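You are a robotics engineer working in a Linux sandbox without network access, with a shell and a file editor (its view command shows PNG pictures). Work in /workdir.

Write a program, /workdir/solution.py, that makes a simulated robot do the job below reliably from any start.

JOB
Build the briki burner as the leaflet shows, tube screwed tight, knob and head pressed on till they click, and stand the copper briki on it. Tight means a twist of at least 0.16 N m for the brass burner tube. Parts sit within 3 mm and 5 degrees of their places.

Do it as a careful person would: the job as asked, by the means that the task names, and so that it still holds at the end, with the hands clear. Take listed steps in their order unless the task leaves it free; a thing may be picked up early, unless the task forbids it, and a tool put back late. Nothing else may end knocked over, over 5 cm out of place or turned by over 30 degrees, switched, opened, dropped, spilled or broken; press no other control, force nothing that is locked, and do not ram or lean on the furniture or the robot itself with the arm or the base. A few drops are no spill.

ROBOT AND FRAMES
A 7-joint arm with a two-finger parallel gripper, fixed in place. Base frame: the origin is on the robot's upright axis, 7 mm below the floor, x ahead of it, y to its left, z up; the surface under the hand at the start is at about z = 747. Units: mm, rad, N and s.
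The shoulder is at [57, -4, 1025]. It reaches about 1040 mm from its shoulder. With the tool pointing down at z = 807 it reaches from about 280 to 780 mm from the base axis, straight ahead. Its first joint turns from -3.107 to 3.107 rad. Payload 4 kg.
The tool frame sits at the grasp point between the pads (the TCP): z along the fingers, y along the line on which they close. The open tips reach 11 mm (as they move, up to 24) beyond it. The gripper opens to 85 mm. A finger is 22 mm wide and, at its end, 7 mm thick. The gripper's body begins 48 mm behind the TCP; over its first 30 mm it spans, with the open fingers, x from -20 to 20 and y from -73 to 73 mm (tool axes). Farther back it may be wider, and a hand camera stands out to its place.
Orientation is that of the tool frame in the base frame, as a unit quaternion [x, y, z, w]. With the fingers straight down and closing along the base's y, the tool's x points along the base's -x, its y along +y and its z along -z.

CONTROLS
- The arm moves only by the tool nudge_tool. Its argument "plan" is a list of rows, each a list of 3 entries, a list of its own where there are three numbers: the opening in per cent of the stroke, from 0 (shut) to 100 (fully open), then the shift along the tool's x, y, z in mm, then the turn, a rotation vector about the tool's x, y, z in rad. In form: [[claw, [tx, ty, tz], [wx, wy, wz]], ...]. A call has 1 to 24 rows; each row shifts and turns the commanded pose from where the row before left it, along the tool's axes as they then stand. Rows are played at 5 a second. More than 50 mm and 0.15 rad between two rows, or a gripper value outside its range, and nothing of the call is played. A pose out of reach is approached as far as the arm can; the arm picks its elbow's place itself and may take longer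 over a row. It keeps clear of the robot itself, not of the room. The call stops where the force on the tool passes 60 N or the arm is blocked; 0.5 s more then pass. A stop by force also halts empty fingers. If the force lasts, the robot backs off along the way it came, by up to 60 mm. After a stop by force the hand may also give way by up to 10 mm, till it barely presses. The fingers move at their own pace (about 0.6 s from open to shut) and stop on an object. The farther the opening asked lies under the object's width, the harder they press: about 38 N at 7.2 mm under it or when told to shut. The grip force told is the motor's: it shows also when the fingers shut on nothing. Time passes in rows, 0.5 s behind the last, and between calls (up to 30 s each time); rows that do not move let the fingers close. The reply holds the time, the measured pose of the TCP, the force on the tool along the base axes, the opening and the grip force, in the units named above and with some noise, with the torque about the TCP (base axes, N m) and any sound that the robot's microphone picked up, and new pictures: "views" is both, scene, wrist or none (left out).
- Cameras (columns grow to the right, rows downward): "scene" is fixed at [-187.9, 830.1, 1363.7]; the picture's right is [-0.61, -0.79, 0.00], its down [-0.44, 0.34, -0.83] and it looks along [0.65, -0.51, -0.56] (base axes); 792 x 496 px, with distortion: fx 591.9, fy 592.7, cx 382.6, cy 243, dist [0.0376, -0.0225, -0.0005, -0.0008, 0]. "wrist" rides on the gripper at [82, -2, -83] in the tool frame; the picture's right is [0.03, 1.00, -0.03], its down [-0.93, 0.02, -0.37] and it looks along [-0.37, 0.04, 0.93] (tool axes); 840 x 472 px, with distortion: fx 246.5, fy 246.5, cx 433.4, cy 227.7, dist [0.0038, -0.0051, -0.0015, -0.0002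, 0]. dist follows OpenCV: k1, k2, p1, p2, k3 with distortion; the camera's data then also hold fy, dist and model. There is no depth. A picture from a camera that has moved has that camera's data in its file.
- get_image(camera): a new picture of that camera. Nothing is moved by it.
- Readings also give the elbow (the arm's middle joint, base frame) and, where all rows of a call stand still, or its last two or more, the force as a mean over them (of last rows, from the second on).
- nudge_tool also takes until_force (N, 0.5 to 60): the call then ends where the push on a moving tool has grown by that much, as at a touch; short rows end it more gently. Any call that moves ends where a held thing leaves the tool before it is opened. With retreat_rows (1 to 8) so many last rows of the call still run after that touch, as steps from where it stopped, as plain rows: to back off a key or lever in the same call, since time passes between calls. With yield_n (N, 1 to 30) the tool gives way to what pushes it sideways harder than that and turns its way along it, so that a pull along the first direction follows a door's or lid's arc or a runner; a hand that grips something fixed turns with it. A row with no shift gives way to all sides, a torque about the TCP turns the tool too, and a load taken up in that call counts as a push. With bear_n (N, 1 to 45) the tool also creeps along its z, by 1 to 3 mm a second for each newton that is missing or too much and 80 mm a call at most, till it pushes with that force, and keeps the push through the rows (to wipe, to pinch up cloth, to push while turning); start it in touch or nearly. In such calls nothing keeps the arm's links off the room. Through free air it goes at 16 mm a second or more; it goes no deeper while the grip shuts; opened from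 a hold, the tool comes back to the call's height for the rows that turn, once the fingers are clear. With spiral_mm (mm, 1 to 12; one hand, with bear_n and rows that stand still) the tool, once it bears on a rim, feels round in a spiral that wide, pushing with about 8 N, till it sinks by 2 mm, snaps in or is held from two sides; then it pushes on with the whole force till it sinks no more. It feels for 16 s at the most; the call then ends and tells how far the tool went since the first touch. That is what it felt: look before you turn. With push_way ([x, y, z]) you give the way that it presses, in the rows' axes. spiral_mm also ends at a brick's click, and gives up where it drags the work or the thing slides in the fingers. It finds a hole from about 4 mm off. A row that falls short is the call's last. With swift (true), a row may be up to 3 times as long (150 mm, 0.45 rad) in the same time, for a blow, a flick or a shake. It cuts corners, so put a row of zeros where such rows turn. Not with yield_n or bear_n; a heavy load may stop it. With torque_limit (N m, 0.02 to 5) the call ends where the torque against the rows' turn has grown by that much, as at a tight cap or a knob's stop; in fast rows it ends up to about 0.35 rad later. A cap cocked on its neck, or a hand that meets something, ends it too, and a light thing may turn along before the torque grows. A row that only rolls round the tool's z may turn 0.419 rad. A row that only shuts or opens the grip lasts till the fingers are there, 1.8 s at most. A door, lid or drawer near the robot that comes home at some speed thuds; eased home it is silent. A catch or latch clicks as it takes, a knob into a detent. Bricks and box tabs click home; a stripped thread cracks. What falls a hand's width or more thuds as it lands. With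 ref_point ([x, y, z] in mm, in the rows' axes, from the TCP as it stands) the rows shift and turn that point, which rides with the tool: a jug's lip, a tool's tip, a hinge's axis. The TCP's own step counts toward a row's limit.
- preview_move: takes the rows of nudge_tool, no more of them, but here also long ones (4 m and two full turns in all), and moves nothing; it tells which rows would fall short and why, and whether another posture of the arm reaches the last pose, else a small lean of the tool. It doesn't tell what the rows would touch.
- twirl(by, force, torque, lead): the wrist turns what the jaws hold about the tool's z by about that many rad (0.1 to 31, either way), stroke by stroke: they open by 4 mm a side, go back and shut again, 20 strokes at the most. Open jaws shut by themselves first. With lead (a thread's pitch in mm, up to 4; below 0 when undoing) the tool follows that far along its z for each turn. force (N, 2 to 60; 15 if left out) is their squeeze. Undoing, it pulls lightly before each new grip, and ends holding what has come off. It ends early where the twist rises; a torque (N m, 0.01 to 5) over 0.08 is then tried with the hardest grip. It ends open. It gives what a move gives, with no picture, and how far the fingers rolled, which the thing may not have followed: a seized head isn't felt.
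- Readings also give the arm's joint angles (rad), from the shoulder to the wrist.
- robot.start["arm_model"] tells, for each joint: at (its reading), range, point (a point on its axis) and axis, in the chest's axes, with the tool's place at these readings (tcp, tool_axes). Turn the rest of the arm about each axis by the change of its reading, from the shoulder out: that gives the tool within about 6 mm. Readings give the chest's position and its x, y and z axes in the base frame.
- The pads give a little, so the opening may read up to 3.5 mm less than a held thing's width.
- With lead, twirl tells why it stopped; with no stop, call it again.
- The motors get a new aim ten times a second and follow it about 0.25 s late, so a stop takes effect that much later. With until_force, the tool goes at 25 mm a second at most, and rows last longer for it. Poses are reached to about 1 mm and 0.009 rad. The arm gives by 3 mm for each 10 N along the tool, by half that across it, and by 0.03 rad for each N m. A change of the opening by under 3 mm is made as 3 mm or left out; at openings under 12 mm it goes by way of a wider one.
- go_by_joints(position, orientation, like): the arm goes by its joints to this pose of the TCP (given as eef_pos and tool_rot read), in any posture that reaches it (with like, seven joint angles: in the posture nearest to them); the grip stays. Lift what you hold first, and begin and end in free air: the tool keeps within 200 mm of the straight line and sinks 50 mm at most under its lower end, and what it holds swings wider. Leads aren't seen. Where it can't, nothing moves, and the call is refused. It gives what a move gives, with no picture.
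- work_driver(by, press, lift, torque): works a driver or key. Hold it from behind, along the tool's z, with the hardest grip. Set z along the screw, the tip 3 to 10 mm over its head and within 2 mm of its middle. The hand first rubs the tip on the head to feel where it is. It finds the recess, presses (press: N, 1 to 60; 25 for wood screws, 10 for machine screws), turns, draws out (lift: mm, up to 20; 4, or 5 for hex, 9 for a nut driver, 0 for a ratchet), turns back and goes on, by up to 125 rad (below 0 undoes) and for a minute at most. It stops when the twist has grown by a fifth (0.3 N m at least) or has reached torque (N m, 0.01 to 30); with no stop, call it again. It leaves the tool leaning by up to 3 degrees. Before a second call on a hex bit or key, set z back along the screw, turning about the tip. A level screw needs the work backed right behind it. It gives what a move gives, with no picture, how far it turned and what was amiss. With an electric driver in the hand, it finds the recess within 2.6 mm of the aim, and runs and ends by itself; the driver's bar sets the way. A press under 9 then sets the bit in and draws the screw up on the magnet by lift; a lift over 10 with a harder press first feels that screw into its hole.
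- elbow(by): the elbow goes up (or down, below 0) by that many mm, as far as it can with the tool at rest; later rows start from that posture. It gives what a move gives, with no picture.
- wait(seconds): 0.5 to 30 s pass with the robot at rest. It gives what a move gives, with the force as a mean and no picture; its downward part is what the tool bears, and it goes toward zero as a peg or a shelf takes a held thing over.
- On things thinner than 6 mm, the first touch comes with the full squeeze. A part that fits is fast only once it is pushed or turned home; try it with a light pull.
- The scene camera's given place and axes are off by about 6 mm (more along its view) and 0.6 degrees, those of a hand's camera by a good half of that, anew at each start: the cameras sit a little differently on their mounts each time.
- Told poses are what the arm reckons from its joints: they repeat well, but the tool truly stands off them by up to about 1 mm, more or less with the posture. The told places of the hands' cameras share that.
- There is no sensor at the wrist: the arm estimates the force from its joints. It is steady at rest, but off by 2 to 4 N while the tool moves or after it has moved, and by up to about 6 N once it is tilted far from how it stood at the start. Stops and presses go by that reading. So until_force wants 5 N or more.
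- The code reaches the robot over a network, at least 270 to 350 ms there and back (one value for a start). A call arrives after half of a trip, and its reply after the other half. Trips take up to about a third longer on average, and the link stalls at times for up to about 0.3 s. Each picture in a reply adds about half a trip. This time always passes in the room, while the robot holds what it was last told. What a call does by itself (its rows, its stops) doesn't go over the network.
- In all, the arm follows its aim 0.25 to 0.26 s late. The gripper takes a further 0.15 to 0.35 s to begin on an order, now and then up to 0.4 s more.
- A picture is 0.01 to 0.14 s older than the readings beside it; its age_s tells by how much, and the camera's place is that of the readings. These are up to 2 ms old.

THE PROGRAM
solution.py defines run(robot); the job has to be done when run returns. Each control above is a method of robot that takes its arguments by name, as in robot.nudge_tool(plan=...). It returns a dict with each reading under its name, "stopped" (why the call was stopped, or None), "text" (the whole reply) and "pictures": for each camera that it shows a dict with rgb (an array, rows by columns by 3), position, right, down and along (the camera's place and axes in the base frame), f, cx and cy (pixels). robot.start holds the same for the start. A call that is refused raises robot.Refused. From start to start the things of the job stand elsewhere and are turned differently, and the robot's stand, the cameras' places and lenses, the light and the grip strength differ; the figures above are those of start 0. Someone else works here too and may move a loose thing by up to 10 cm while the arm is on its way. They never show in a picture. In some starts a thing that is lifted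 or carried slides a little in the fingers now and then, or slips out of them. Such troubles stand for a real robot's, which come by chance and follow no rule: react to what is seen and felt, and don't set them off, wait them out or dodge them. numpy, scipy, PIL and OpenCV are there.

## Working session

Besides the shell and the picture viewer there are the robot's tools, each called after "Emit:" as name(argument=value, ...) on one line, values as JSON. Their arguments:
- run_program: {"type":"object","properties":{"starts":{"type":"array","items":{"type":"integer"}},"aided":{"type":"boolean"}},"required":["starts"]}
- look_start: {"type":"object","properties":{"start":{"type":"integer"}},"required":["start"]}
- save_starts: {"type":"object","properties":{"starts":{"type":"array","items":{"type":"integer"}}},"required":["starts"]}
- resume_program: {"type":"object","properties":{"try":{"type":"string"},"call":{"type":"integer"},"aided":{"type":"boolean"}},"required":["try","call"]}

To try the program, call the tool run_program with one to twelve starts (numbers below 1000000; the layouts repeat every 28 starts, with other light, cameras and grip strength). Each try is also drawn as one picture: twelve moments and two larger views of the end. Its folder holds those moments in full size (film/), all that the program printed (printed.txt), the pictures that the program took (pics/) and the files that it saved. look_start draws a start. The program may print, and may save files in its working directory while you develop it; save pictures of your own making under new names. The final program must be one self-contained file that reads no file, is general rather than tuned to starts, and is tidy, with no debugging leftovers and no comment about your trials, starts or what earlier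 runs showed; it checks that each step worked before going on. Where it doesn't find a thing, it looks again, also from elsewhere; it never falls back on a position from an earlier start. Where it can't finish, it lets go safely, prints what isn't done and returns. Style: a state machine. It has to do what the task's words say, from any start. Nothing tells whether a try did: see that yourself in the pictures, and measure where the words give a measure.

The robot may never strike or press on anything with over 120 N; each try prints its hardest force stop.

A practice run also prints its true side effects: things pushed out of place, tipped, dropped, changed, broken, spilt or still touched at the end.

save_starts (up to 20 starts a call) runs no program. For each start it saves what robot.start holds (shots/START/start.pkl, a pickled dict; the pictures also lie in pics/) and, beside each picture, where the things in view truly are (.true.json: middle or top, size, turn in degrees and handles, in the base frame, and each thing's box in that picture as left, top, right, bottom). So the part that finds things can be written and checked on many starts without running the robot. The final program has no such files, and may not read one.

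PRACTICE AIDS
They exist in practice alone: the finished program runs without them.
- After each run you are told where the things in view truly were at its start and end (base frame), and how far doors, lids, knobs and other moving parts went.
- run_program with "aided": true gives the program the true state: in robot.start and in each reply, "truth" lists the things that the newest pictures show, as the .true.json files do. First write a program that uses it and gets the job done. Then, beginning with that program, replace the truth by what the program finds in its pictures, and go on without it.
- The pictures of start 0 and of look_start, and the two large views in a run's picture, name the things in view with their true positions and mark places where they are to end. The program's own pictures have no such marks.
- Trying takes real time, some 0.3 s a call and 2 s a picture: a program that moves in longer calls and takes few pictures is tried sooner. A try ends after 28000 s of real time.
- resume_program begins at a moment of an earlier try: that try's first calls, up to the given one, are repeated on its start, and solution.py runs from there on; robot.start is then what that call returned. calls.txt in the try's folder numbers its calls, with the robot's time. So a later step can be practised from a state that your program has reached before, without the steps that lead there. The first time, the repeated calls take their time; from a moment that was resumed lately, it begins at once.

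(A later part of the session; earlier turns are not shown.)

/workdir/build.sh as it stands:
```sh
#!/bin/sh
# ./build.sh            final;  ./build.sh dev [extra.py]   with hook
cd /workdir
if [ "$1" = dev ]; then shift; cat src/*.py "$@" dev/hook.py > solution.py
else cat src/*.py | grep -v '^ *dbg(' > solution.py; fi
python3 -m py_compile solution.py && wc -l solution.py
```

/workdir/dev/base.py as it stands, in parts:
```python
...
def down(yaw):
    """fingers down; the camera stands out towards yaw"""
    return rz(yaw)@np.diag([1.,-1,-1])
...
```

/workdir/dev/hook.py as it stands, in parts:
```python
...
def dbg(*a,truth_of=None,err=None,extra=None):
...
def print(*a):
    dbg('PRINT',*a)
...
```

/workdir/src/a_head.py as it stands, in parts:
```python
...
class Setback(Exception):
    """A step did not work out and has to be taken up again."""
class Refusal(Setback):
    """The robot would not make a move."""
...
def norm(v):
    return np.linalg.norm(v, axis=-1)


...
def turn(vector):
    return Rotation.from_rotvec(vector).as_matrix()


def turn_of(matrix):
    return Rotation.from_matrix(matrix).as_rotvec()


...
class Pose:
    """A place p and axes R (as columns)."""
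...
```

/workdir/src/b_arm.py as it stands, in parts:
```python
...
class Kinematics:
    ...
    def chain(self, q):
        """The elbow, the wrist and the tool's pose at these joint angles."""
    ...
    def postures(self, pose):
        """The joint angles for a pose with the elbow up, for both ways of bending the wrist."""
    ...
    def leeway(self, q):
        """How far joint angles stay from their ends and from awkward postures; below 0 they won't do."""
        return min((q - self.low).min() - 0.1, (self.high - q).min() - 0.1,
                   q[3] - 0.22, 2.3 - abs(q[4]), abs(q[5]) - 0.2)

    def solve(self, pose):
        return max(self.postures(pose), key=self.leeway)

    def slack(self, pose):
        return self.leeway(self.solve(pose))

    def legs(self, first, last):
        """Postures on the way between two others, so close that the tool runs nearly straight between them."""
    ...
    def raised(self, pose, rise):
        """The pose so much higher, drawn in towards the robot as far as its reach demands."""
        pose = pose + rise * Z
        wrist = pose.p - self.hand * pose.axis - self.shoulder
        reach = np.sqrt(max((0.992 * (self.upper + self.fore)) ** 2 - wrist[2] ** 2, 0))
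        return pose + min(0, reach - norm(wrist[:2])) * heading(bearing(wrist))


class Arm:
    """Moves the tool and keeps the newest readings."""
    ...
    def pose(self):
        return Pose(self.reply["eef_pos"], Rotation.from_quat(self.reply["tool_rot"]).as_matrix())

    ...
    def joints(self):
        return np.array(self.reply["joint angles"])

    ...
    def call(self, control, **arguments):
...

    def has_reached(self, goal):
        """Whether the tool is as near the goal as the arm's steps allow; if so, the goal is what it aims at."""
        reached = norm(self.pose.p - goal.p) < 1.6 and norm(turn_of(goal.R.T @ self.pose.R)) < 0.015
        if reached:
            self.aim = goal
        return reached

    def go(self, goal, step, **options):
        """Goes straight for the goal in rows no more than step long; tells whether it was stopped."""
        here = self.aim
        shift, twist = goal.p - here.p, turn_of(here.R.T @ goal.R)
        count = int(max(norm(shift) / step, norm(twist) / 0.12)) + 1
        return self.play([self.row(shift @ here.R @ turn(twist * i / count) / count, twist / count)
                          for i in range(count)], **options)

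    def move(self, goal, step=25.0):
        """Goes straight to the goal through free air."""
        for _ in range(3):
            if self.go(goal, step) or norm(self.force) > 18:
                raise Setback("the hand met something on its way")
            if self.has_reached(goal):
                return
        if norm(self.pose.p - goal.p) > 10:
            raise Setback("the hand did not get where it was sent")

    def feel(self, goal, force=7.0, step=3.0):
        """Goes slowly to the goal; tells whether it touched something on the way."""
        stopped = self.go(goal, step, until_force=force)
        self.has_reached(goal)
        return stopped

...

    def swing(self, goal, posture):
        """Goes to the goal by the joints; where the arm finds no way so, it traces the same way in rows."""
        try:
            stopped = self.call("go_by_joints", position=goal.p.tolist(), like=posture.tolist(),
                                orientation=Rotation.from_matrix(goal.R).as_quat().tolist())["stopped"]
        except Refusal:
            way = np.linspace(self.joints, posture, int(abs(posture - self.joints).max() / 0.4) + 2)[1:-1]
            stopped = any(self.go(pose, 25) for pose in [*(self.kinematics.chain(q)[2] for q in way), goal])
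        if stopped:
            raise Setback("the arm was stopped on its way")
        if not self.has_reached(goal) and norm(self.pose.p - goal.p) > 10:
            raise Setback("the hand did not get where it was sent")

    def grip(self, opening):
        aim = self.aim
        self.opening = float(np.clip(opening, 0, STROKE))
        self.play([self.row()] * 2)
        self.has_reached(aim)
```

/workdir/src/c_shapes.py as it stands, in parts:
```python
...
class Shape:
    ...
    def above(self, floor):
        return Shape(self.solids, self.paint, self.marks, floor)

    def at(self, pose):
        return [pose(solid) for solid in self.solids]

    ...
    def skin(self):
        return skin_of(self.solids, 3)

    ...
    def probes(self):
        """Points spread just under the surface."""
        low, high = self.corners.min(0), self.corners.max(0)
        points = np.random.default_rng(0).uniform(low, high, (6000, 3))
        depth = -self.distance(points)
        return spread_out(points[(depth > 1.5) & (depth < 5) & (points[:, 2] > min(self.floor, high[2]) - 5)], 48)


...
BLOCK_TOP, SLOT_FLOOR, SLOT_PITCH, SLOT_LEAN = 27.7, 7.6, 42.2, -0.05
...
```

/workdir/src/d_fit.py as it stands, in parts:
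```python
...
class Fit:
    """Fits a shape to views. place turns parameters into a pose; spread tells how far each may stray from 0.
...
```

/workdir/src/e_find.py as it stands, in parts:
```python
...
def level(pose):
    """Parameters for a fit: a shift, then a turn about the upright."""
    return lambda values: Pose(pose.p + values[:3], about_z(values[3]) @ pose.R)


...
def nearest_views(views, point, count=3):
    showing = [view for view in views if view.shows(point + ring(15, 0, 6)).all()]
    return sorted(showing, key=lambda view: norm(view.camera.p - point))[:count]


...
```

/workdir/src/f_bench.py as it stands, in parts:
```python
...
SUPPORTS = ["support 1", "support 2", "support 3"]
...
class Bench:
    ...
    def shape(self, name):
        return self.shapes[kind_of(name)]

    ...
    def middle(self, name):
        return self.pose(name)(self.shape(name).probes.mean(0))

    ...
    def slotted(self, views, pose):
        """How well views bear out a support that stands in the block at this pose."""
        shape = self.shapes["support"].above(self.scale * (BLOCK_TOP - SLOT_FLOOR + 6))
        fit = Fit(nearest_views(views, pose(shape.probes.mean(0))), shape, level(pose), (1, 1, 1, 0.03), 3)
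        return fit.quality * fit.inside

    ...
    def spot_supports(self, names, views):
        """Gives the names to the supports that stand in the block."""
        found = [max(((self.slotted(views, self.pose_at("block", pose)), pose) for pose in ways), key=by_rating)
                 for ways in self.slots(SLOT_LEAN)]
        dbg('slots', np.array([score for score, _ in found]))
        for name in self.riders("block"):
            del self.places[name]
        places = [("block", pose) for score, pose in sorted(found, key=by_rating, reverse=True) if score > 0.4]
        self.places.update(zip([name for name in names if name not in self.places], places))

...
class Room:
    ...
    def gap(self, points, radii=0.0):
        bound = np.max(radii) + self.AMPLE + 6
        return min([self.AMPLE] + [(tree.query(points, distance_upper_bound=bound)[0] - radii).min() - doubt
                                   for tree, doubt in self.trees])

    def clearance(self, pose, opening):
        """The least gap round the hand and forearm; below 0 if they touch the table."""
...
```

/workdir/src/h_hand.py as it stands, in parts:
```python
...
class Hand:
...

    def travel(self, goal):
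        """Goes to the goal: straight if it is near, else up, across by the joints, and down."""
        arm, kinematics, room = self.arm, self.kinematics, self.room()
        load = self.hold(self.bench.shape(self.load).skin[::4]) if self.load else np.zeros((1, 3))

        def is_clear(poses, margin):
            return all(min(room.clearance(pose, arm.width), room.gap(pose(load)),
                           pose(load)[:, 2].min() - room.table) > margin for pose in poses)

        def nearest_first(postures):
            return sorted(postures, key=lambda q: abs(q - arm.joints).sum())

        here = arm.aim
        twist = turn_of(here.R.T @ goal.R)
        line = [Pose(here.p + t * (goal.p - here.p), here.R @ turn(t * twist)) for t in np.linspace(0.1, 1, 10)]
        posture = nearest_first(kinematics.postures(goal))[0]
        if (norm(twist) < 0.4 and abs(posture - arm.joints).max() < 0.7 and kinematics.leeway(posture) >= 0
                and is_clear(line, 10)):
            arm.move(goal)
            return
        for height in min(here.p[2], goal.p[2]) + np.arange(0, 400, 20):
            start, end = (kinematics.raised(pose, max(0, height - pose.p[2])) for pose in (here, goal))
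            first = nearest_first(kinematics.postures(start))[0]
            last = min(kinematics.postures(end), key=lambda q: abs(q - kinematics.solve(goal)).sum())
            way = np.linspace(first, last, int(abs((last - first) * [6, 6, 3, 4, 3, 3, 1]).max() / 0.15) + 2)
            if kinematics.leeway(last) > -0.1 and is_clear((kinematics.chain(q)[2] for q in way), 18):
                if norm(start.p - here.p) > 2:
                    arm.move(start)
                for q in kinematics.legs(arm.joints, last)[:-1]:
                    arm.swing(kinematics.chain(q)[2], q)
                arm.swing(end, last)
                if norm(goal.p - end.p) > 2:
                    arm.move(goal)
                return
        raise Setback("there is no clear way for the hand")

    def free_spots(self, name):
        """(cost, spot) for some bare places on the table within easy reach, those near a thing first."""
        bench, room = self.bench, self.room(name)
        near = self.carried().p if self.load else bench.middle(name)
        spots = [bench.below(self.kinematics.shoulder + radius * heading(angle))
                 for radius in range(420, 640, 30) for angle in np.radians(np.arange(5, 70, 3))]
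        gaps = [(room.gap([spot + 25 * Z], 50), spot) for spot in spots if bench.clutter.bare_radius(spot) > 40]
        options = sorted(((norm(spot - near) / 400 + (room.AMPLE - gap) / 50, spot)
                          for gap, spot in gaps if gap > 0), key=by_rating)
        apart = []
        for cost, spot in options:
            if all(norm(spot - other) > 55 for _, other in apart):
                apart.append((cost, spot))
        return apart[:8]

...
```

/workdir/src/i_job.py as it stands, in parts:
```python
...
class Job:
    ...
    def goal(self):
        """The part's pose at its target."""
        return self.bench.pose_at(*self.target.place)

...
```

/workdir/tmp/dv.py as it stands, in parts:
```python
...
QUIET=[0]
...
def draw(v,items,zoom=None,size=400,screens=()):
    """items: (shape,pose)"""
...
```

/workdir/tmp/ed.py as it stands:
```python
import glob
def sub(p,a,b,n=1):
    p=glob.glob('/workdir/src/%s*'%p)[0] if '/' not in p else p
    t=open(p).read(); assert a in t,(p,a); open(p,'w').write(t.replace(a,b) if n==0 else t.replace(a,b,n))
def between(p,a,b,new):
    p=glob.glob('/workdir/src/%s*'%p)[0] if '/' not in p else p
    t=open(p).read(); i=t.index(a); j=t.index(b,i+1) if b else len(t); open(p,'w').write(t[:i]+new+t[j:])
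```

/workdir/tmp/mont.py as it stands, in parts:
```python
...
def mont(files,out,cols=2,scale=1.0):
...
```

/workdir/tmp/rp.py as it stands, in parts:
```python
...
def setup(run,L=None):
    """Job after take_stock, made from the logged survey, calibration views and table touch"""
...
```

```bash
cd /workdir; cat > dev/x.py <<'EOF'

def run(robot):
    arm=Arm(robot);K=arm.kinematics;arm.opening=0
    def tr(q,tag,like=True):
        P=K.chain(q)[2];k=dict(position=P.p.tolist(),orientation=Rotation.from_matrix(P.R).as_quat().tolist())
        if like: k['like']=list(map(float,q))
        q0=arm.joints
        try: arm.call('go_by_joints',**k);dbg('TRY',tag,'ok',q0,'->',arm.joints,'want',q,P.p.round());return True
        except Setback as e: dbg('TRY',tag,'NO',q0,'->',q,P.p.round());return False
    a=np.array([0.45,0.78,0,1.14,1.14,0.23,0.41]);b=np.array([0.07,0.47,0,2.04,1.73,-1.2,-0.69])
    for i in range(3):
        if tr(b,'same'): tr(a,'back')
    for t in (.9,.75,.6,.45,.3):
        if tr(a+t*(b-a),'part %.2f'%t):
            tr(b,'rest');tr(a,'back') or (tr(a+t*(b-a),'back1') and tr(a,'back2'))
EOF
./build.sh dev dev/x.py
```

```text
1892 solution.py
```

Emit:
resume_program(try="022_start62", call=82)

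```text
start 62: the program ran to its end; ended at 200 s after 16 calls; force stops 0; side effects: burner tube is still touched; picture: runs/024_start62/film.png
truly, at the start (base frame, mm): blue burner tank middle [609.0, 334.0, 767.0], turned 118.0 degrees; steel wind shield middle [413.0, 478.0, 739.0], turned -58.0 degrees; black pot support middle [607.0, 138.0, 785.0], turned -40.0 degrees; black pot support middle [634.0, 169.0, 785.0], turned -40.0 degrees; black pot support middle [660.0, 201.0, 785.0], turned -40.0 degrees; copper briki middle [790.0, 242.0, 784.0], turned -49.0 degrees; black valve knob middle [369.0, 384.0, 740.0], turned 87.0 degrees; brass burner tube middle [707.0, 445.0, 743.0], turned 130.0 degrees; brass burner head middle [509.0, 203.0, 740.0], turned 179.0 degrees; small parts block middle [646.0, 159.0, 744.0], turned -40.0 degrees
truly, at the end (base frame, mm): blue burner tank middle [609.0, 334.0, 767.0], turned 118.0 degrees; steel wind shield middle [413.0, 478.0, 739.0], turned -58.0 degrees; black pot support middle [607.0, 138.0, 785.0], turned -40.0 degrees; black pot support middle [634.0, 169.0, 785.0], turned -40.0 degrees; black pot support middle [660.0, 201.0, 785.0], turned -40.0 degrees; copper briki middle [790.0, 242.0, 784.0], turned -49.0 degrees; black valve knob middle [652.0, 357.0, 789.0], turned 75.0 degrees; brass burner tube middle [888.0, 324.0, 1075.0], turned -140.0 degrees; brass burner head middle [509.0, 203.0, 740.0], turned 179.0 degrees; briki burner leaflet middle [855.0, 527.0, 860.0], turned -49.0 degrees; tumbler middle [1050.0, 161.0, 776.0], turned 108.0 degrees; small parts block middle [646.0, 159.0, 744.0], turned -40.0 degrees
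```

```bash
cd /workdir; d=$(ls -d runs/024*); echo $d; grep -E "TRY|Error" $d/out.txt | tr -s ' ' | cut -c1-200
```

```text
runs/024_start62
TRY same NO [ 0.45 0.78 -0. 1.14 1.12 0.24 0.43] -> [ 0.07 0.47 0. 2.04 1.73 -1.2 -0.69] [ 444. 314. 1029.]
TRY same NO [ 0.45 0.78 -0. 1.14 1.12 0.24 0.43] -> [ 0.07 0.47 0. 2.04 1.73 -1.2 -0.69] [ 444. 314. 1029.]
TRY same NO [ 0.45 0.78 -0. 1.14 1.12 0.24 0.43] -> [ 0.07 0.47 0. 2.04 1.73 -1.2 -0.69] [ 444. 314. 1029.]
TRY part 0.90 NO [ 0.45 0.78 -0. 1.14 1.12 0.24 0.43] -> [ 0.11 0.5 0. 1.95 1.67 -1.06 -0.58] [ 507. 319. 1017.]
TRY part 0.75 NO [ 0.45 0.78 -0. 1.14 1.12 0.24 0.43] -> [ 0.16 0.55 0. 1.81 1.58 -0.84 -0.41] [ 597. 325. 1012.]
TRY part 0.60 NO [ 0.45 0.78 -0. 1.14 1.12 0.24 0.43] -> [ 0.22 0.59 0. 1.68 1.49 -0.63 -0.25] [ 679. 327. 1019.]
TRY part 0.45 ok [ 0.45 0.78 -0. 1.14 1.12 0.24 0.43] -> [ 0.27 0.64 -0.02 1.54 1.41 -0.4 -0.08] want [ 0.28 0.64 0. 1.54 1.41 -0.41 -0.08] [ 748. 326. 1034.]
TRY rest ok [ 0.27 0.64 -0.02 1.54 1.41 -0.4 -0.08] -> [ 0.04 0.47 -0.04 2.04 1.74 -1.19 -0.7 ] want [ 0.07 0.47 0. 2.04 1.73 -1.2 -0.69] [ 444. 314. 1029.]
TRY back NO [ 0.04 0.47 -0.04 2.04 1.74 -1.19 -0.7 ] -> [0.45 0.78 0. 1.14 1.14 0.23 0.41] [ 866. 319. 1086.]
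TRY back1 ok [ 0.04 0.47 -0.04 2.04 1.74 -1.19 -0.7 ] -> [ 0.27 0.64 -0.02 1.54 1.41 -0.41 -0.08] want [ 0.28 0.64 0. 1.54 1.41 -0.41 -0.08] [ 748. 326. 1034.]
TRY back2 NO [ 0.27 0.64 -0.02 1.54 1.41 -0.41 -0.08] -> [0.45 0.78 0. 1.14 1.14 0.23 0.41] [ 866. 319. 1086.]
TRY part 0.30 ok [ 0.27 0.64 -0.02 1.54 1.41 -0.41 -0.08] -> [ 0.36 0.69 0.04 1.41 1.33 -0.21 0.04] want [ 0.34 0.69 0. 1.41 1.32 -0.2 0.08] [ 804. 324. 1053.]
TRY rest ok [ 0.36 0.69 0.04 1.41 1.33 -0.21 0.04] -> [ 0.05 0.47 -0.02 2.04 1.73 -1.19 -0.69] want [ 0.07 0.47 0. 2.04 1.73 -1.2 -0.69] [ 444. 314. 1029.]
TRY back NO [ 0.05 0.47 -0.02 2.04 1.73 -1.19 -0.69] -> [0.45 0.78 0. 1.14 1.14 0.23 0.41] [ 866. 319. 1086.]
TRY back1 ok [ 0.05 0.47 -0.02 2.04 1.73 -1.19 -0.69] -> [ 0.34 0.69 0.01 1.41 1.31 -0.21 0.09] want [ 0.34 0.69 0. 1.41 1.32 -0.2 0.08] [ 804. 324. 1053.]
TRY back2 ok [ 0.34 0.69 0.01 1.41 1.31 -0.21 0.09] -> [0.46 0.78 0.02 1.14 1.13 0.23 0.41] want [0.45 0.78 0. 1.14 1.14 0.23 0.41] [ 866. 319. 1086.]
```

```bash
cd /workdir
grep -B4 -A8 "PRINT shield" runs/023_start56/out.txt | grep -v -E "swing|go<move" | tr -s ' ' | cut -c1-170; cd tmp; cat > b3.py <<'EOF'
from rp import *
QUIET[0]=1
job,L,P,V=setup('023_start57');b=job.bench
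ks=[k for k,p in enumerate(P) if 'approach' in p[0]];ims=[]
sh=b.shapes["support"].above(b.scale * (BLOCK_TOP - SLOT_FLOOR + 6))
for k in ks[-4:]:
    v=V(k);n=min(SUPPORTS,key=lambda n:norm(b.pose(n).p-v.tool.p));f=Fit(nearest_views([v],b.pose(n)(sh.probes.mean(0))),sh,level(b.pose(n)),(1,1,1,.03),3)
    print(k,v.focal,f.quality,f.inside,f.shown,f.count);ims.append(draw(v,[(sh,b.pose(n))],zoom=1,size=370))
mont(ims,'a.jpg',4)
EOF
OMP_NUM_THREADS=1 python3 b3.py
```

```text
sight shield [1.41 0. 0. 0. ] q 0.94 in 0.93 shown 1.00 ERR [-0.1 1.3 0.2] 0.0 tilt 0
sight shield [-0.67 -0.41 0. 0. ] q 0.00 in 0.00 shown 1.00 ERR [-67.7 -56.1 0.2] 0.0 tilt 0
PRINT shield: it is no longer where it was seen
STATE recover shield
STATE find shield
spot shield [([264.0, 554.0, 748.0], 0, 0.92)]
STATE choose shield
grasp 0.09 ('0.00', array([ 1.22, 0.96, 0. , 1.28, -0. , 0.9 , -1.74]))
STATE approach shield
70 [249.  249.3] 1.0 0.9795918367346939 1.0 38
71 [249.  249.3] 0.0 0.0 0.0 0
75 [249.  249.3] 1.0 0.9795918367346939 1.0 38
76 [249.  249.3] 0.0 0.0 0.0 0
```

View /workdir/tmp/a.jpg

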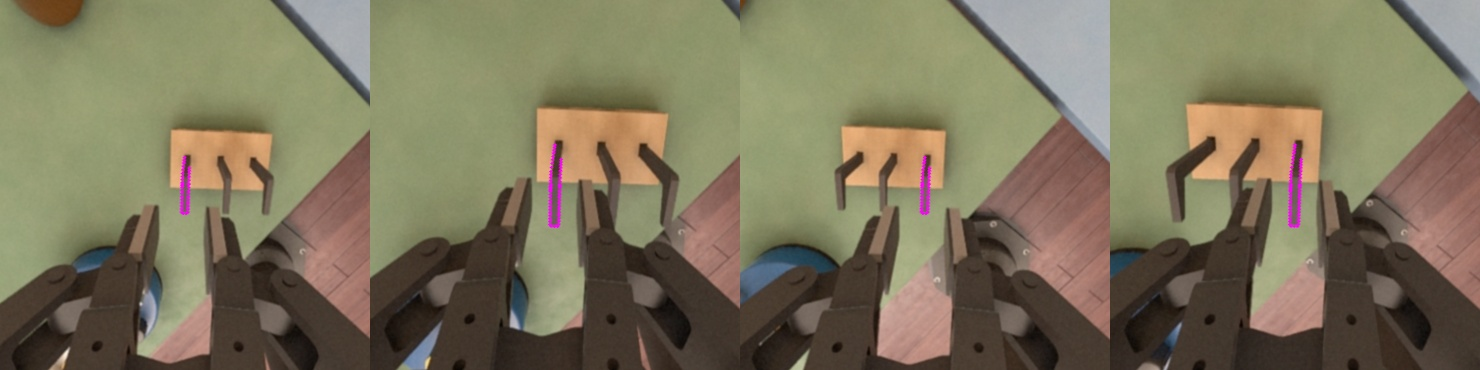

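```bash
cd /workdir && cat > tmp/e.py <<'EOF'
import sys; sys.path.insert(0,'/workdir/tmp')
from ed import *
sub('f_','Fit(nearest_views(views, pose(shape.probes.mean(0))), shape, level(pose), (1, 1, 1, 0.03), 3)','Fit(views, shape, level(pose), (1, 1, 1, 0.03), 3)')
sub('f_','''stand in the block."""
        found =''','''stand in the block."""
        views = nearest_views(views, self.middle("block") + 50 * Z)
        found =''')
between('b_','    def swing(self','    def grip(self','''    def swing(self, goal, posture):
        """Goes to the goal by the joints. Where the arm finds no way in one go, it first goes a part of it."""
        for share in (1, 0.55, 1, 0.3, 1, 0.75, 1, 0.15, 1, 0.45, 1):
            q = self.joints + share * (posture - self.joints)
            stop = goal if share == 1 else self.kinematics.chain(q)[2]
            with contextlib.suppress(Refusal):
                self.call("go_by_joints", position=stop.p.tolist(), like=q.tolist(),
                          orientation=Rotation.from_matrix(stop.R).as_quat().tolist())
                if self.reply["stopped"] or norm(self.pose.p - stop.p) > 10:
                    raise Setback("the arm was stopped on its way")
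                if share == 1:
                    self.has_reached(goal)
                    return
        raise Refusal("the arm finds no way there")

''')
between('h_','    def travel(self','    def free_spots(','''    def travel(self, goal):
        """Goes to the goal: straight if it is near, else up, across by the joints, and down."""
        arm, kinematics, room = self.arm, self.kinematics, self.room()
        load = self.hold(self.bench.shape(self.load).skin[::4]) if self.load else np.zeros((1, 3))

        def is_clear(poses, margin):
            return all(min(room.clearance(pose, arm.width), room.gap(pose(load)),
                           pose(load)[:, 2].min() - room.table) > margin for pose in poses)

        def can_swing(first, last, margin):
            way = np.linspace(first, last, int(abs((last - first) * [6, 6, 3, 4, 3, 3, 1]).max() / 0.15) + 2)
            return kinematics.leeway(last) > -0.1 and is_clear((kinematics.chain(q)[2] for q in way), margin)

        here = arm.aim
        twist = turn_of(here.R.T @ goal.R)
        line = [Pose(here.p + t * (goal.p - here.p), here.R @ turn(t * twist)) for t in np.linspace(0.1, 1, 10)]
        posture = kinematics.nearest(goal, arm.joints)
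        if (norm(twist) < 0.4 and abs(posture - arm.joints).max() < 0.7 and posture[5] * arm.joints[5] > 0
                and kinematics.leeway(posture) >= 0 and is_clear(line, 10)):
            arm.move(goal)
            return
        for height in min(here.p[2], goal.p[2]) + np.arange(0, 400, 20):
            start, end = (kinematics.raised(pose, max(0, height - pose.p[2])) for pose in (here, goal))
            last = kinematics.nearest(end, kinematics.solve(goal))
            if not can_swing(kinematics.nearest(start, arm.joints), last, 18):
                continue
            arm.move(start)
            if not can_swing(arm.joints, last, 12):
                continue
            try:
                for q in kinematics.legs(arm.joints, last)[:-1]:
                    arm.swing(kinematics.chain(q)[2], q)
                arm.swing(end, last)
            except Refusal:
                here = arm.aim
                continue
            arm.move(goal)
            return
        raise Setback("there is no clear way for the hand")

''')
sub('b_','''    def slack(self''','''    def nearest(self, pose, joints):
        return min(self.postures(pose), key=lambda q: abs(q - joints).sum())

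    def slack(self''')
between('b_','    def move(self','    def feel(self','''    def move(self, goal, step=25.0):
        """Goes straight to the goal through free air."""
        for _ in range(3):
            if norm(goal.p - self.aim.p) < 0.3 and norm(turn_of(goal.R.T @ self.aim.R)) < 0.005:
                return
            if self.go(goal, step) or norm(self.force) > 18:
                raise Setback("the hand met something on its way")
            self.arrive(goal)
        if norm(self.pose.p - goal.p) > 10:
            raise Setback("the hand did not get where it was sent")

''')
between('b_','    def has_reached(self','    def go(self','''    def arrive(self, goal):
        """If the tool is as near the goal as the arm's steps allow, the goal is what it aims at."""
        if norm(self.pose.p - goal.p) < 1.6 and norm(turn_of(goal.R.T @ self.pose.R)) < 0.015:
            self.aim = goal

''')
sub('b_','self.has_reached(','self.arrive(',0)
EOF
python3 tmp/e.py; grep -n has_reached src/*.py; ./build.sh dev; cat > tmp/s.sh <<'EOF'
#!/bin/sh
# summary of a batch
cd /workdir/tmp; python3 fin.py "$@"
EOF
chmod +x tmp/s.sh; cat > tmp/fin.py <<'EOF'
import sys,glob,pickle,numpy as np,itertools,re
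for d in [d for a in sys.argv[1:] for d in sorted(glob.glob('../runs/%s*'%a))]:
    L=pickle.load(open(d+'/log.pkl','rb'));o=open(d+'/out.txt').read();T={}
    for r in L:
        n={}
        for t in r.get('truth') or []: n.setdefault(t['name'].split()[-1],[]).append(t)
        T.update(n)
    s=d[8:]+' L%d t%.0f'%(int(d.split('start')[1])%28,L[-1]['time'])
    s+=' F%.0f snaps%d ref%d'%(max(np.linalg.norm(r['force']) for r in L),o.count('heard: snap'),o.count('REFUSED'))
    if T:
        k=T['tank'][0];sc=k['size'][0]/150;z=k['foot_top_z'][0];b=T['briki'][0];y=np.radians(b['yaw'])
        e=np.array(b['centre'][:2])-43.8*sc*np.array([np.cos(y),np.sin(y)])-k['centre'][:2]
        s+=' briki off%.1f yaw%d tilt%d dz'%(np.linalg.norm(e),(b['yaw']-k['yaw']+30+180)%360-180,b['tilt'])
        for n,h in (('knob',50.3),('tube',62.7),('shield',108.2),('head',111),('support',47),('briki',143)):
            s+=' '+','.join('%.0f'%(t['foot_top_z'][0]-z-h*sc) for t in T[n])
    print(s)
    for l,g in itertools.groupby(l.strip(' |') for l in o.split('\n') if (l.startswith('PRINT') and 'is built' not in l) or 'Error' in l or ('heard' in l and 'snap' not in l) or 'too hard' in l): print('    ',len(list(g)),l.replace('PRINT ','')[:110])
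EOF
tmp/s.sh 021 023
```

```text
1886 solution.py
021_start28 L0 t574 F10 snaps2 ref0 briki off0.9 yaw52 tilt0 dz 1 1 -0 -0 -1,-1,-1 -1
021_start30 L2 t618 F42 snaps2 ref0 briki off1.4 yaw1 tilt1 dz 0 0 -1 -1 -1,-1,-1 -1
     1 tube: it slipped out of the fingers
     1 stopped: it turns too hard, or the strokes slip, at about 0.20 N m
021_start33 L5 t651 F41 snaps2 ref3 briki off2.5 yaw1 tilt1 dz 1 2 1 1 -0,1,-0 -0
     1 knob: the table was not felt where it was seen
     1 shield: the tank is no longer where it was seen
023_start56 L0 t675 F28 snaps2 ref0 briki off0.8 yaw2 tilt0 dz 1 1 -0 -0 0,0,0 0
     1 shield: it is no longer where it was seen
023_start57 L1 t644 F34 snaps2 ref2 briki off359.5 yaw-36 tilt0 dz 1 1 -0 0 -35,-35,-35 -126
     8 support 1: it is no longer where it was seen
     1 Not done: support 1, support 2, support 3, briki.
```

Emit:
run_program(starts=[57,62], aided=true)

```text
start 57: the program ran to its end; ended at 584 s after 236 calls; force stops 0; side effects: none; picture: runs/025_start57/film.png
truly, at the start (base frame, mm): blue burner tank middle [495.0, 357.0, 768.0], turned -21.0 degrees; steel wind shield middle [461.0, 621.0, 742.0], turned -132.0 degrees; black pot support middle [640.0, 158.0, 784.0], turned -9.0 degrees; black pot support middle [645.0, 194.0, 784.0], turned -9.0 degrees; black pot support middle [651.0, 231.0, 784.0], turned -9.0 degrees; copper briki middle [847.0, 307.0, 783.0], turned -98.0 degrees; black valve knob middle [495.0, 522.0, 744.0], turned -3.0 degrees; brass burner tube middle [610.0, 431.0, 746.0], turned -96.0 degrees; brass burner head middle [536.0, 200.0, 744.0], turned -139.0 degrees; pepper mill middle [365.0, 496.0, 825.0], turned 101.0 degrees; blue trough lid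 middle [347.0, 646.0, 750.0], turned 48.0 degrees; brass thumb nut middle [154.0, 618.0, 744.0], turned -81.0 degrees
truly, at the end (base frame, mm): blue burner tank middle [496.0, 356.0, 768.0], turned -24.0 degrees; steel wind shield middle [496.0, 356.0, 837.0], turned 159.0 degrees; black pot support middle [518.0, 325.0, 819.0], turned -53.0 degrees; black pot support middle [457.0, 352.0, 819.0], turned -174.0 degrees; black pot support middle [511.0, 391.0, 819.0], turned 67.0 degrees; copper briki middle [519.0, 324.0, 910.0], turned -54.0 degrees; black valve knob middle [478.0, 315.0, 789.0], turned -12.0 degrees; brass burner tube middle [496.0, 356.0, 817.0], turned 69.0 degrees; brass burner head middle [496.0, 356.0, 842.0], turned -163.0 degrees; pepper mill middle [365.0, 496.0, 825.0], turned 101.0 degrees; small parts block middle [659.0, 192.0, 747.0], turned -9.0 degrees

start 62: the program ran to its end; ended at 607 s after 239 calls; force stops 0; side effects: none; picture: runs/025_start62/film.png
truly, at the start (base frame, mm): blue burner tank middle [609.0, 334.0, 767.0], turned 118.0 degrees; steel wind shield middle [413.0, 478.0, 739.0], turned -58.0 degrees; black pot support middle [607.0, 138.0, 785.0], turned -40.0 degrees; black pot support middle [634.0, 169.0, 785.0], turned -40.0 degrees; black pot support middle [660.0, 201.0, 785.0], turned -40.0 degrees; copper briki middle [790.0, 242.0, 784.0], turned -49.0 degrees; black valve knob middle [369.0, 384.0, 740.0], turned 87.0 degrees; brass burner tube middle [707.0, 445.0, 743.0], turned 130.0 degrees; brass burner head middle [509.0, 203.0, 740.0], turned 179.0 degrees; small parts block middle [646.0, 159.0, 744.0], turned -40.0 degrees
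truly, at the end (base frame, mm): blue burner tank middle [609.0, 334.0, 767.0], turned 118.0 degrees; steel wind shield middle [610.0, 334.0, 843.0], turned -120.0 degrees; black pot support middle [572.0, 315.0, 823.0], turned -152.0 degrees; black pot support middle [611.0, 375.0, 823.0], turned 88.0 degrees; copper briki middle [611.0, 376.0, 922.0], turned 88.0 degrees; black valve knob middle [652.0, 357.0, 789.0], turned 70.0 degrees; brass burner tube middle [609.0, 334.0, 821.0], turned 154.0 degrees; brass burner head middle [609.0, 334.0, 848.0], turned 177.0 degrees; small parts block middle [646.0, 159.0, 744.0], turned -40.0 degrees
```

```bash
cd /workdir; tmp/s.sh 025
```

```text
025_start57 L1 t584 F32 snaps2 ref3 briki off0.9 yaw0 tilt0 dz 1 1 -0 0 1,1,1 0
025_start62 L6 t607 F30 snaps2 ref3 briki off0.8 yaw0 tilt1 dz 1 1 -0 -0 0,-1,0 -1
```

```bash
cd /workdir; mkdir -p keep; cp -r src keep/src025
```

```text
(no output)
```

Emit:
run_program(starts=[63,64,65,66,67,68,69,70,71,72,73,74], aided=true)

```text
start 63: the program ran to its end; ended at 651 s after 268 calls; force stops 0; side effects: none; picture: runs/026_start63/film.png
truly, at the start (base frame, mm): blue burner tank middle [442.0, 230.0, 768.0], turned 152.0 degrees; steel wind shield middle [381.0, 528.0, 740.0], turned 61.0 degrees; black pot support middle [647.0, 271.0, 786.0], turned -103.0 degrees; black pot support middle [687.0, 261.0, 786.0], turned -103.0 degrees; black pot support middle [727.0, 252.0, 786.0], turned -103.0 degrees; copper briki middle [584.0, 60.0, 785.0], turned -177.0 degrees; black valve knob middle [492.0, 485.0, 742.0], turned -62.0 degrees; brass burner tube middle [562.0, 338.0, 745.0], turned -50.0 degrees; brass burner head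 middle [279.0, 339.0, 742.0], turned 5.0 degrees; blue trough lid middle [319.0, 591.0, 747.0], turned 40.0 degrees; batter sieve middle [272.0, 646.0, 742.0], turned 40.0 degrees; brass thumb nut middle [77.0, 606.0, 741.0], turned -25.0 degrees; batter trough middle [218.0, 695.0, 753.0], turned 40.0 degrees; brass thumb nut middle [19.0, 630.0, 741.0], turned -57.0 degrees
truly, at the end (base frame, mm): blue burner tank middle [442.0, 230.0, 768.0], turned 152.0 degrees; steel wind shield middle [442.0, 230.0, 845.0], turned 138.0 degrees; black pot support middle [484.0, 232.0, 825.0], turned 2.0 degrees; black pot support middle [422.0, 193.0, 825.0], turned -118.0 degrees; black pot support middle [419.0, 266.0, 825.0], turned 122.0 degrees; copper briki middle [419.0, 266.0, 925.0], turned 122.0 degrees; black valve knob middle [464.0, 273.0, 791.0], turned -71.0 degrees; brass burner tube middle [442.0, 230.0, 823.0], turned 51.0 degrees; brass burner head middle [442.0, 230.0, 850.0], turned -22.0 degrees; small parts block middle [683.0, 245.0, 745.0], turned -103.0 degrees

start 64: the program ran to its end; ended at 835 s after 368 calls; force stops 0; side effects: none; picture: runs/026_start64/film.png
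truly, at the start (base frame, mm): blue burner tank middle [424.0, 516.0, 768.0], turned 77.0 degrees; steel wind shield middle [313.0, 265.0, 742.0], turned -113.0 degrees; black pot support middle [413.0, 165.0, 785.0], turned -39.0 degrees; black pot support middle [438.0, 195.0, 785.0], turned -39.0 degrees; black pot support middle [462.0, 225.0, 785.0], turned -39.0 degrees; copper briki middle [662.0, 308.0, 784.0], turned 10.0 degrees; black valve knob middle [548.0, 375.0, 743.0], turned 130.0 degrees; brass burner tube middle [305.0, 426.0, 746.0], turned 47.0 degrees; brass burner head middle [357.0, 332.0, 743.0], turned 32.0 degrees; small parts block middle [450.0, 185.0, 746.0], turned -39.0 degrees; kitchen roll middle [646.0, 92.0, 849.0], turned -42.0 degrees
truly, at the end (base frame, mm): blue burner tank middle [422.0, 513.0, 768.0], turned 151.0 degrees; steel wind shield middle [422.0, 514.0, 840.0], turned -102.0 degrees; black pot support middle [511.0, 425.0, 737.0], turned -8.0 degrees; black pot support middle [461.0, 515.0, 821.0], turned 1.0 degrees; black pot support middle [410.0, 371.0, 740.0], turned 22.0 degrees; copper briki middle [662.0, 308.0, 784.0], turned 10.0 degrees; black valve knob middle [445.0, 554.0, 789.0], turned -104.0 degrees; brass burner tube middle [422.0, 513.0, 819.0], turned 94.0 degrees; brass burner head middle [422.0, 513.0, 844.0], turned 48.0 degrees; small parts block middle [449.0, 185.0, 746.0], turned -39.0 degrees; briki burner leaflet middle [693.0, 592.0, 860.0], turned -42.0 degrees; kitchen roll middle [646.0, 92.0, 849.0], turned -42.0 degrees; blue trough lid middle [267.0, 602.0, 749.0], turned 59.0 degrees; batter sieve middle [199.0, 627.0, 744.0], turned 59.0 degrees

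start 65: the program ran to its end; ended at 548 s after 226 calls; force stops 0; side effects: none; picture: runs/026_start65/film.png
truly, at the start (base frame, mm): blue burner tank middle [470.0, 186.0, 783.0], turned 122.0 degrees; steel wind shield middle [290.0, 342.0, 757.0], turned -96.0 degrees; black pot support middle [610.0, 145.0, 799.0], turned -54.0 degrees; black pot support middle [641.0, 167.0, 799.0], turned -54.0 degrees; black pot support middle [672.0, 189.0, 799.0], turned -54.0 degrees; copper briki middle [790.0, 78.0, 798.0], turned 37.0 degrees; black valve knob middle [354.0, 430.0, 758.0], turned -11.0 degrees; brass burner tube middle [601.0, 328.0, 761.0], turned 128.0 degrees; brass burner head middle [486.0, 372.0, 758.0], turned -143.0 degrees; small parts block middle [650.0, 155.0, 761.0], turned -54.0 degrees; tumbler middle [845.0, -139.0, 795.0], turned 72.0 degrees
truly, at the end (base frame, mm): blue burner tank middle [468.0, 185.0, 783.0], turned 93.0 degrees; steel wind shield middle [468.0, 185.0, 853.0], turned -139.0 degrees; black pot support middle [429.0, 183.0, 835.0], turned -177.0 degrees; black pot support middle [485.0, 219.0, 835.0], turned 63.0 degrees; black pot support middle [488.0, 152.0, 835.0], turned -57.0 degrees; copper briki middle [485.0, 219.0, 926.0], turned 62.0 degrees; black valve knob middle [513.0, 187.0, 804.0], turned -84.0 degrees; brass burner tube middle [468.0, 185.0, 833.0], turned -59.0 degrees; brass burner head middle [468.0, 184.0, 858.0], turned -170.0 degrees; small parts block middle [650.0, 155.0, 761.0], turned -54.0 degrees

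start 66: the program ran to its end; ended at 652 s after 258 calls; force stops 0; side effects: none; picture: runs/026_start66/film.png
truly, at the start (base frame, mm): blue burner tank middle [493.0, 406.0, 775.0], turned -40.0 degrees; steel wind shield middle [297.0, 568.0, 749.0], turned -51.0 degrees; black pot support middle [506.0, 223.0, 792.0], turned -35.0 degrees; black pot support middle [527.0, 254.0, 792.0], turned -35.0 degrees; black pot support middle [549.0, 285.0, 792.0], turned -35.0 degrees; copper briki middle [689.0, 336.0, 791.0], turned 167.0 degrees; black valve knob middle [603.0, 444.0, 751.0], turned 58.0 degrees; brass burner tube middle [407.0, 331.0, 753.0], turned -154.0 degrees; brass burner head middle [296.0, 334.0, 751.0], turned 8.0 degrees; blue trough lid middle [258.0, 697.0, 757.0], turned 48.0 degrees; brass thumb nut middle [0.0, 637.0, 751.0], turned 2.0 degrees; batter sieve middle [199.0, 736.0, 752.0], turned 44.0 degrees
truly, at the end (base frame, mm): blue burner tank middle [493.0, 405.0, 775.0], turned -40.0 degrees; steel wind shield middle [494.0, 405.0, 846.0], turned -2.0 degrees; black pot support middle [506.0, 370.0, 827.0], turned -70.0 degrees; black pot support middle [518.0, 434.0, 827.0], turned 50.0 degrees; black pot support middle [456.0, 412.0, 827.0], turned 170.0 degrees; copper briki middle [505.0, 368.0, 918.0], turned -71.0 degrees; black valve knob middle [464.0, 371.0, 796.0], turned 78.0 degrees; brass burner tube middle [493.0, 405.0, 825.0], turned -102.0 degrees; brass burner head middle [493.0, 405.0, 850.0], turned -3.0 degrees; small parts block middle [539.0, 245.0, 754.0], turned -35.0 degrees; briki burner leaflet middle [772.0, 591.0, 885.0], turned -51.0 degrees

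start 67: the program ran to its end; ended at 618 s after 247 calls; force stops 0; side effects: none; picture: runs/026_start67/film.png
truly, at the start (base frame, mm): blue burner tank middle [643.0, 294.0, 768.0], turned -53.0 degrees; steel wind shield middle [524.0, 490.0, 741.0], turned -157.0 degrees; black pot support middle [622.0, 28.0, 785.0], turned -77.0 degrees; black pot support middle [661.0, 37.0, 785.0], turned -77.0 degrees; black pot support middle [700.0, 46.0, 785.0], turned -77.0 degrees; copper briki middle [793.0, 89.0, 784.0], turned 132.0 degrees; black valve knob middle [549.0, 234.0, 742.0], turned 22.0 degrees; brass burner tube middle [836.0, 218.0, 745.0], turned 134.0 degrees; brass burner head middle [574.0, 181.0, 742.0], turned -44.0 degrees; small parts block middle [665.0, 21.0, 746.0], turned -77.0 degrees
truly, at the end (base frame, mm): blue burner tank middle [643.0, 293.0, 768.0], turned -81.0 degrees; steel wind shield middle [643.0, 292.0, 842.0], turned -149.0 degrees; black pot support middle [629.0, 256.0, 822.0], turned -111.0 degrees; black pot support middle [682.0, 299.0, 822.0], turned 9.0 degrees; black pot support middle [619.0, 324.0, 822.0], turned 129.0 degrees; copper briki middle [629.0, 255.0, 919.0], turned -109.0 degrees; black valve knob middle [596.0, 285.0, 790.0], turned -44.0 degrees; brass burner tube middle [643.0, 293.0, 821.0], turned 14.0 degrees; brass burner head middle [643.0, 293.0, 848.0], turned -50.0 degrees; briki burner leaflet middle [827.0, 501.0, 868.0], turned -42.0 degrees

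start 68: the program ran to its end; ended at 643 s after 268 calls; force stops 0; side effects: none; picture: runs/026_start68/film.png
truly, at the start (base frame, mm): blue burner tank middle [563.0, 319.0, 769.0], turned 47.0 degrees; steel wind shield middle [455.0, 488.0, 742.0], turned 5.0 degrees; black pot support middle [727.0, 217.0, 786.0], turned -133.0 degrees; black pot support middle [755.0, 191.0, 786.0], turned -133.0 degrees; black pot support middle [784.0, 164.0, 786.0], turned -133.0 degrees; copper briki middle [641.0, 97.0, 785.0], turned 22.0 degrees; black valve knob middle [460.0, 390.0, 744.0], turned -66.0 degrees; brass burner tube middle [247.0, 453.0, 746.0], turned -62.0 degrees; brass burner head middle [362.0, 426.0, 744.0], turned -13.0 degrees; brass thumb nut middle [91.0, 566.0, 743.0], turned -50.0 degrees; blue trough lid middle [361.0, 595.0, 749.0], turned 43.0 degrees; batter sieve middle [303.0, 650.0, 745.0], turned 39.0 degrees; brass thumb nut middle [49.0, 602.0, 743.0], turned -29.0 degrees; batter trough middle [237.0, 700.0, 758.0], turned 42.0 degrees; nozzle bar middle [184.0, 760.0, 749.0], turned 42.0 degrees; bar rest middle [184.0, 760.0, 740.0], turned -48.0 degrees
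truly, at the end (base frame, mm): blue burner tank middle [563.0, 320.0, 769.0], turned 36.0 degrees; steel wind shield middle [563.0, 320.0, 842.0], turned -3.0 degrees; black pot support middle [547.0, 284.0, 822.0], turned -114.0 degrees; black pot support middle [602.0, 324.0, 822.0], turned 6.0 degrees; black pot support middle [540.0, 351.0, 822.0], turned 126.0 degrees; copper briki middle [603.0, 325.0, 918.0], turned 7.0 degrees; black valve knob middle [591.0, 282.0, 791.0], turned -44.0 degrees; brass burner tube middle [563.0, 320.0, 821.0], turned 85.0 degrees; brass burner head middle [563.0, 320.0, 846.0], turned -37.0 degrees; briki burner leaflet middle [750.0, 568.0, 857.0], turned -31.0 degrees; small parts block middle [743.0, 178.0, 747.0], turned -132.0 degrees

start 69: the program ran to its end; ended at 1063 s after 486 calls; force stops 0; side effects: none; picture: runs/026_start69/film.png
truly, at the start (base frame, mm): blue burner tank middle [463.0, 256.0, 768.0], turned -79.0 degrees; steel wind shield middle [638.0, 350.0, 740.0], turned -30.0 degrees; black pot support middle [749.0, 160.0, 786.0], turned -99.0 degrees; black pot support middle [789.0, 153.0, 786.0], turned -99.0 degrees; black pot support middle [830.0, 146.0, 786.0], turned -99.0 degrees; copper briki middle [588.0, 144.0, 785.0], turned -145.0 degrees; black valve knob middle [484.0, 429.0, 741.0], turned -111.0 degrees; brass burner tube middle [298.0, 441.0, 744.0], turned 156.0 degrees; brass burner head middle [558.0, 473.0, 741.0], turned 89.0 degrees; small parts block middle [787.0, 136.0, 745.0], turned -99.0 degrees
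truly, at the end (base frame, mm): blue burner tank middle [463.0, 256.0, 768.0], turned -79.0 degrees; steel wind shield middle [463.0, 256.0, 844.0], turned -64.0 degrees; black pot support middle [449.0, 217.0, 824.0], turned -109.0 degrees; black pot support middle [503.0, 264.0, 824.0], turned 11.0 degrees; black pot support middle [436.0, 287.0, 824.0], turned 131.0 degrees; copper briki middle [450.0, 216.0, 924.0], turned -108.0 degrees; black valve knob middle [414.0, 247.0, 791.0], turned -115.0 degrees; brass burner tube middle [463.0, 256.0, 822.0], turned 64.0 degrees; brass burner head middle [463.0, 256.0, 849.0], turned 70.0 degrees

start 70: the program ran to its end; ended at 615 s after 238 calls; force stops 0; side effects: none; picture: runs/026_start70/film.png
truly, at the start (base frame, mm): blue burner tank middle [403.0, 376.0, 773.0], turned 90.0 degrees; steel wind shield middle [423.0, 553.0, 747.0], turned -71.0 degrees; black pot support middle [755.0, 244.0, 790.0], turned 88.0 degrees; black pot support middle [717.0, 246.0, 790.0], turned 88.0 degrees; black pot support middle [679.0, 247.0, 790.0], turned 88.0 degrees; copper briki middle [613.0, 340.0, 789.0], turned -140.0 degrees; black valve knob middle [260.0, 409.0, 748.0], turned -45.0 degrees; brass burner tube middle [471.0, 229.0, 751.0], turned -105.0 degrees; brass burner head middle [366.0, 228.0, 748.0], turned -103.0 degrees
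truly, at the end (base frame, mm): blue burner tank middle [401.0, 371.0, 773.0], turned 71.0 degrees; steel wind shield middle [400.0, 371.0, 844.0], turned -135.0 degrees; black pot support middle [408.0, 334.0, 825.0], turned -79.0 degrees; black pot support middle [365.0, 383.0, 825.0], turned 161.0 degrees; black pot support middle [429.0, 396.0, 825.0], turned 41.0 degrees; copper briki middle [431.0, 398.0, 918.0], turned 42.0 degrees; brass burner tube middle [401.0, 371.0, 824.0], turned -78.0 degrees; brass burner head middle [401.0, 371.0, 849.0], turned -92.0 degrees

start 71: the program ran to its end; ended at 617 s after 244 calls; force stops 0; side effects: none; picture: runs/026_start71/film.png
truly, at the start (base frame, mm): blue burner tank middle [517.0, 441.0, 769.0], turned 98.0 degrees; steel wind shield middle [442.0, 584.0, 741.0], turned -141.0 degrees; black pot support middle [559.0, 150.0, 787.0], turned -25.0 degrees; black pot support middle [576.0, 187.0, 787.0], turned -25.0 degrees; black pot support middle [593.0, 224.0, 787.0], turned -25.0 degrees; copper briki middle [720.0, 296.0, 786.0], turned 55.0 degrees; black valve knob middle [413.0, 296.0, 743.0], turned 156.0 degrees; brass burner tube middle [356.0, 464.0, 745.0], turned 30.0 degrees; brass burner head middle [621.0, 327.0, 743.0], turned -150.0 degrees; green coffee pack middle [508.0, -331.0, 776.0], turned 75.0 degrees
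truly, at the end (base frame, mm): blue burner tank middle [517.0, 441.0, 769.0], turned 98.0 degrees; steel wind shield middle [518.0, 441.0, 845.0], turned -44.0 degrees; black pot support middle [532.0, 478.0, 825.0], turned 68.0 degrees; black pot support middle [542.0, 409.0, 825.0], turned -52.0 degrees; black pot support middle [477.0, 435.0, 825.0], turned -172.0 degrees; copper briki middle [533.0, 479.0, 924.0], turned 67.0 degrees; black valve knob middle [566.0, 447.0, 792.0], turned 148.0 degrees; brass burner tube middle [517.0, 441.0, 823.0], turned 111.0 degrees; brass burner head middle [517.0, 441.0, 850.0], turned 143.0 degrees

start 72: the program ran to its end; ended at 905 s after 396 calls; force stops 0; side effects: none; picture: runs/026_start72/film.png
truly, at the start (base frame, mm): blue burner tank middle [532.0, 347.0, 770.0], turned 8.0 degrees; steel wind shield middle [496.0, 624.0, 743.0], turned 24.0 degrees; black pot support middle [609.0, 157.0, 788.0], turned -18.0 degrees; black pot support middle [621.0, 195.0, 788.0], turned -18.0 degrees; black pot support middle [633.0, 232.0, 788.0], turned -18.0 degrees; copper briki middle [670.0, 446.0, 787.0], turned 126.0 degrees; black valve knob middle [399.0, 624.0, 745.0], turned -143.0 degrees; brass burner tube middle [453.0, 553.0, 747.0], turned 86.0 degrees; brass burner head middle [355.0, 430.0, 745.0], turned 120.0 degrees; small parts block middle [637.0, 190.0, 748.0], turned -18.0 degrees
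truly, at the end (base frame, mm): blue burner tank middle [532.0, 347.0, 770.0], turned 8.0 degrees; steel wind shield middle [533.0, 347.0, 844.0], turned 2.0 degrees; black pot support middle [500.0, 323.0, 825.0], turned -142.0 degrees; black pot support middle [526.0, 387.0, 825.0], turned 98.0 degrees; black pot support middle [569.0, 332.0, 825.0], turned -22.0 degrees; copper briki middle [566.0, 327.0, 921.0], turned -30.0 degrees; black valve knob middle [539.0, 300.0, 792.0], turned 105.0 degrees; brass burner tube middle [532.0, 347.0, 823.0], turned 136.0 degrees; brass burner head middle [532.0, 347.0, 848.0], turned 21.0 degrees; small parts block middle [636.0, 190.0, 748.0], turned -18.0 degrees

start 73: the program ran to its end; ended at 599 s after 249 calls; force stops 0; side effects: none; picture: runs/026_start73/film.png
truly, at the start (base frame, mm): blue burner tank middle [557.0, 324.0, 783.0], turned -48.0 degrees; steel wind shield middle [366.0, 391.0, 755.0], turned -169.0 degrees; black pot support middle [672.0, 135.0, 801.0], turned -32.0 degrees; black pot support middle [693.0, 170.0, 801.0], turned -32.0 degrees; black pot support middle [715.0, 205.0, 801.0], turned -32.0 degrees; copper briki middle [809.0, 285.0, 800.0], turned -19.0 degrees; black valve knob middle [558.0, 561.0, 757.0], turned 148.0 degrees; brass burner tube middle [461.0, 477.0, 760.0], turned -44.0 degrees; brass burner head middle [533.0, 179.0, 757.0], turned -109.0 degrees; green coffee pack middle [652.0, -337.0, 766.0], turned -21.0 degrees
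truly, at the end (base frame, mm): blue burner tank middle [557.0, 324.0, 783.0], turned -48.0 degrees; steel wind shield middle [557.0, 324.0, 860.0], turned 173.0 degrees; black pot support middle [518.0, 336.0, 840.0], turned 162.0 degrees; black pot support middle [587.0, 352.0, 840.0], turned 42.0 degrees; black pot support middle [565.0, 284.0, 840.0], turned -78.0 degrees; copper briki middle [566.0, 283.0, 939.0], turned -77.0 degrees; black valve knob middle [520.0, 291.0, 806.0], turned 131.0 degrees; brass burner tube middle [557.0, 324.0, 838.0], turned -2.0 degrees; brass burner head middle [557.0, 324.0, 865.0], turned -127.0 degrees; small parts block middle [706.0, 161.0, 760.0], turned -31.0 degrees

start 74: the program ran to its end; ended at 612 s after 235 calls; force stops 1, the hardest at 60 N; side effects: none; picture: runs/026_start74/film.png
truly, at the start (base frame, mm): blue burner tank middle [483.0, 467.0, 775.0], turned 143.0 degrees; steel wind shield middle [367.0, 320.0, 745.0], turned -164.0 degrees; black pot support middle [424.0, 225.0, 794.0], turned -36.0 degrees; black pot support middle [449.0, 260.0, 794.0], turned -36.0 degrees; black pot support middle [475.0, 295.0, 794.0], turned -36.0 degrees; copper briki middle [611.0, 335.0, 793.0], turned -12.0 degrees; black valve knob middle [349.0, 549.0, 747.0], turned 4.0 degrees; brass burner tube middle [307.0, 424.0, 750.0], turned -100.0 degrees; brass burner head middle [227.0, 490.0, 747.0], turned 164.0 degrees; small parts block middle [463.0, 250.0, 751.0], turned -36.0 degrees
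truly, at the end (base frame, mm): blue burner tank middle [483.0, 467.0, 775.0], turned 143.0 degrees; steel wind shield middle [484.0, 468.0, 855.0], turned 130.0 degrees; black pot support middle [466.0, 507.0, 834.0], turned 113.0 degrees; black pot support middle [457.0, 433.0, 834.0], turned -127.0 degrees; black pot support middle [526.0, 462.0, 834.0], turned -7.0 degrees; copper briki middle [466.0, 508.0, 938.0], turned 112.0 degrees; black valve knob middle [514.0, 509.0, 799.0], turned 13.0 degrees; brass burner tube middle [483.0, 467.0, 832.0], turned -15.0 degrees; brass burner head middle [483.0, 467.0, 860.0], turned 143.0 degrees; briki burner leaflet middle [564.0, 688.0, 862.0], turned -50.0 degrees; small parts block middle [463.0, 250.0, 751.0], turned -36.0 degrees
```

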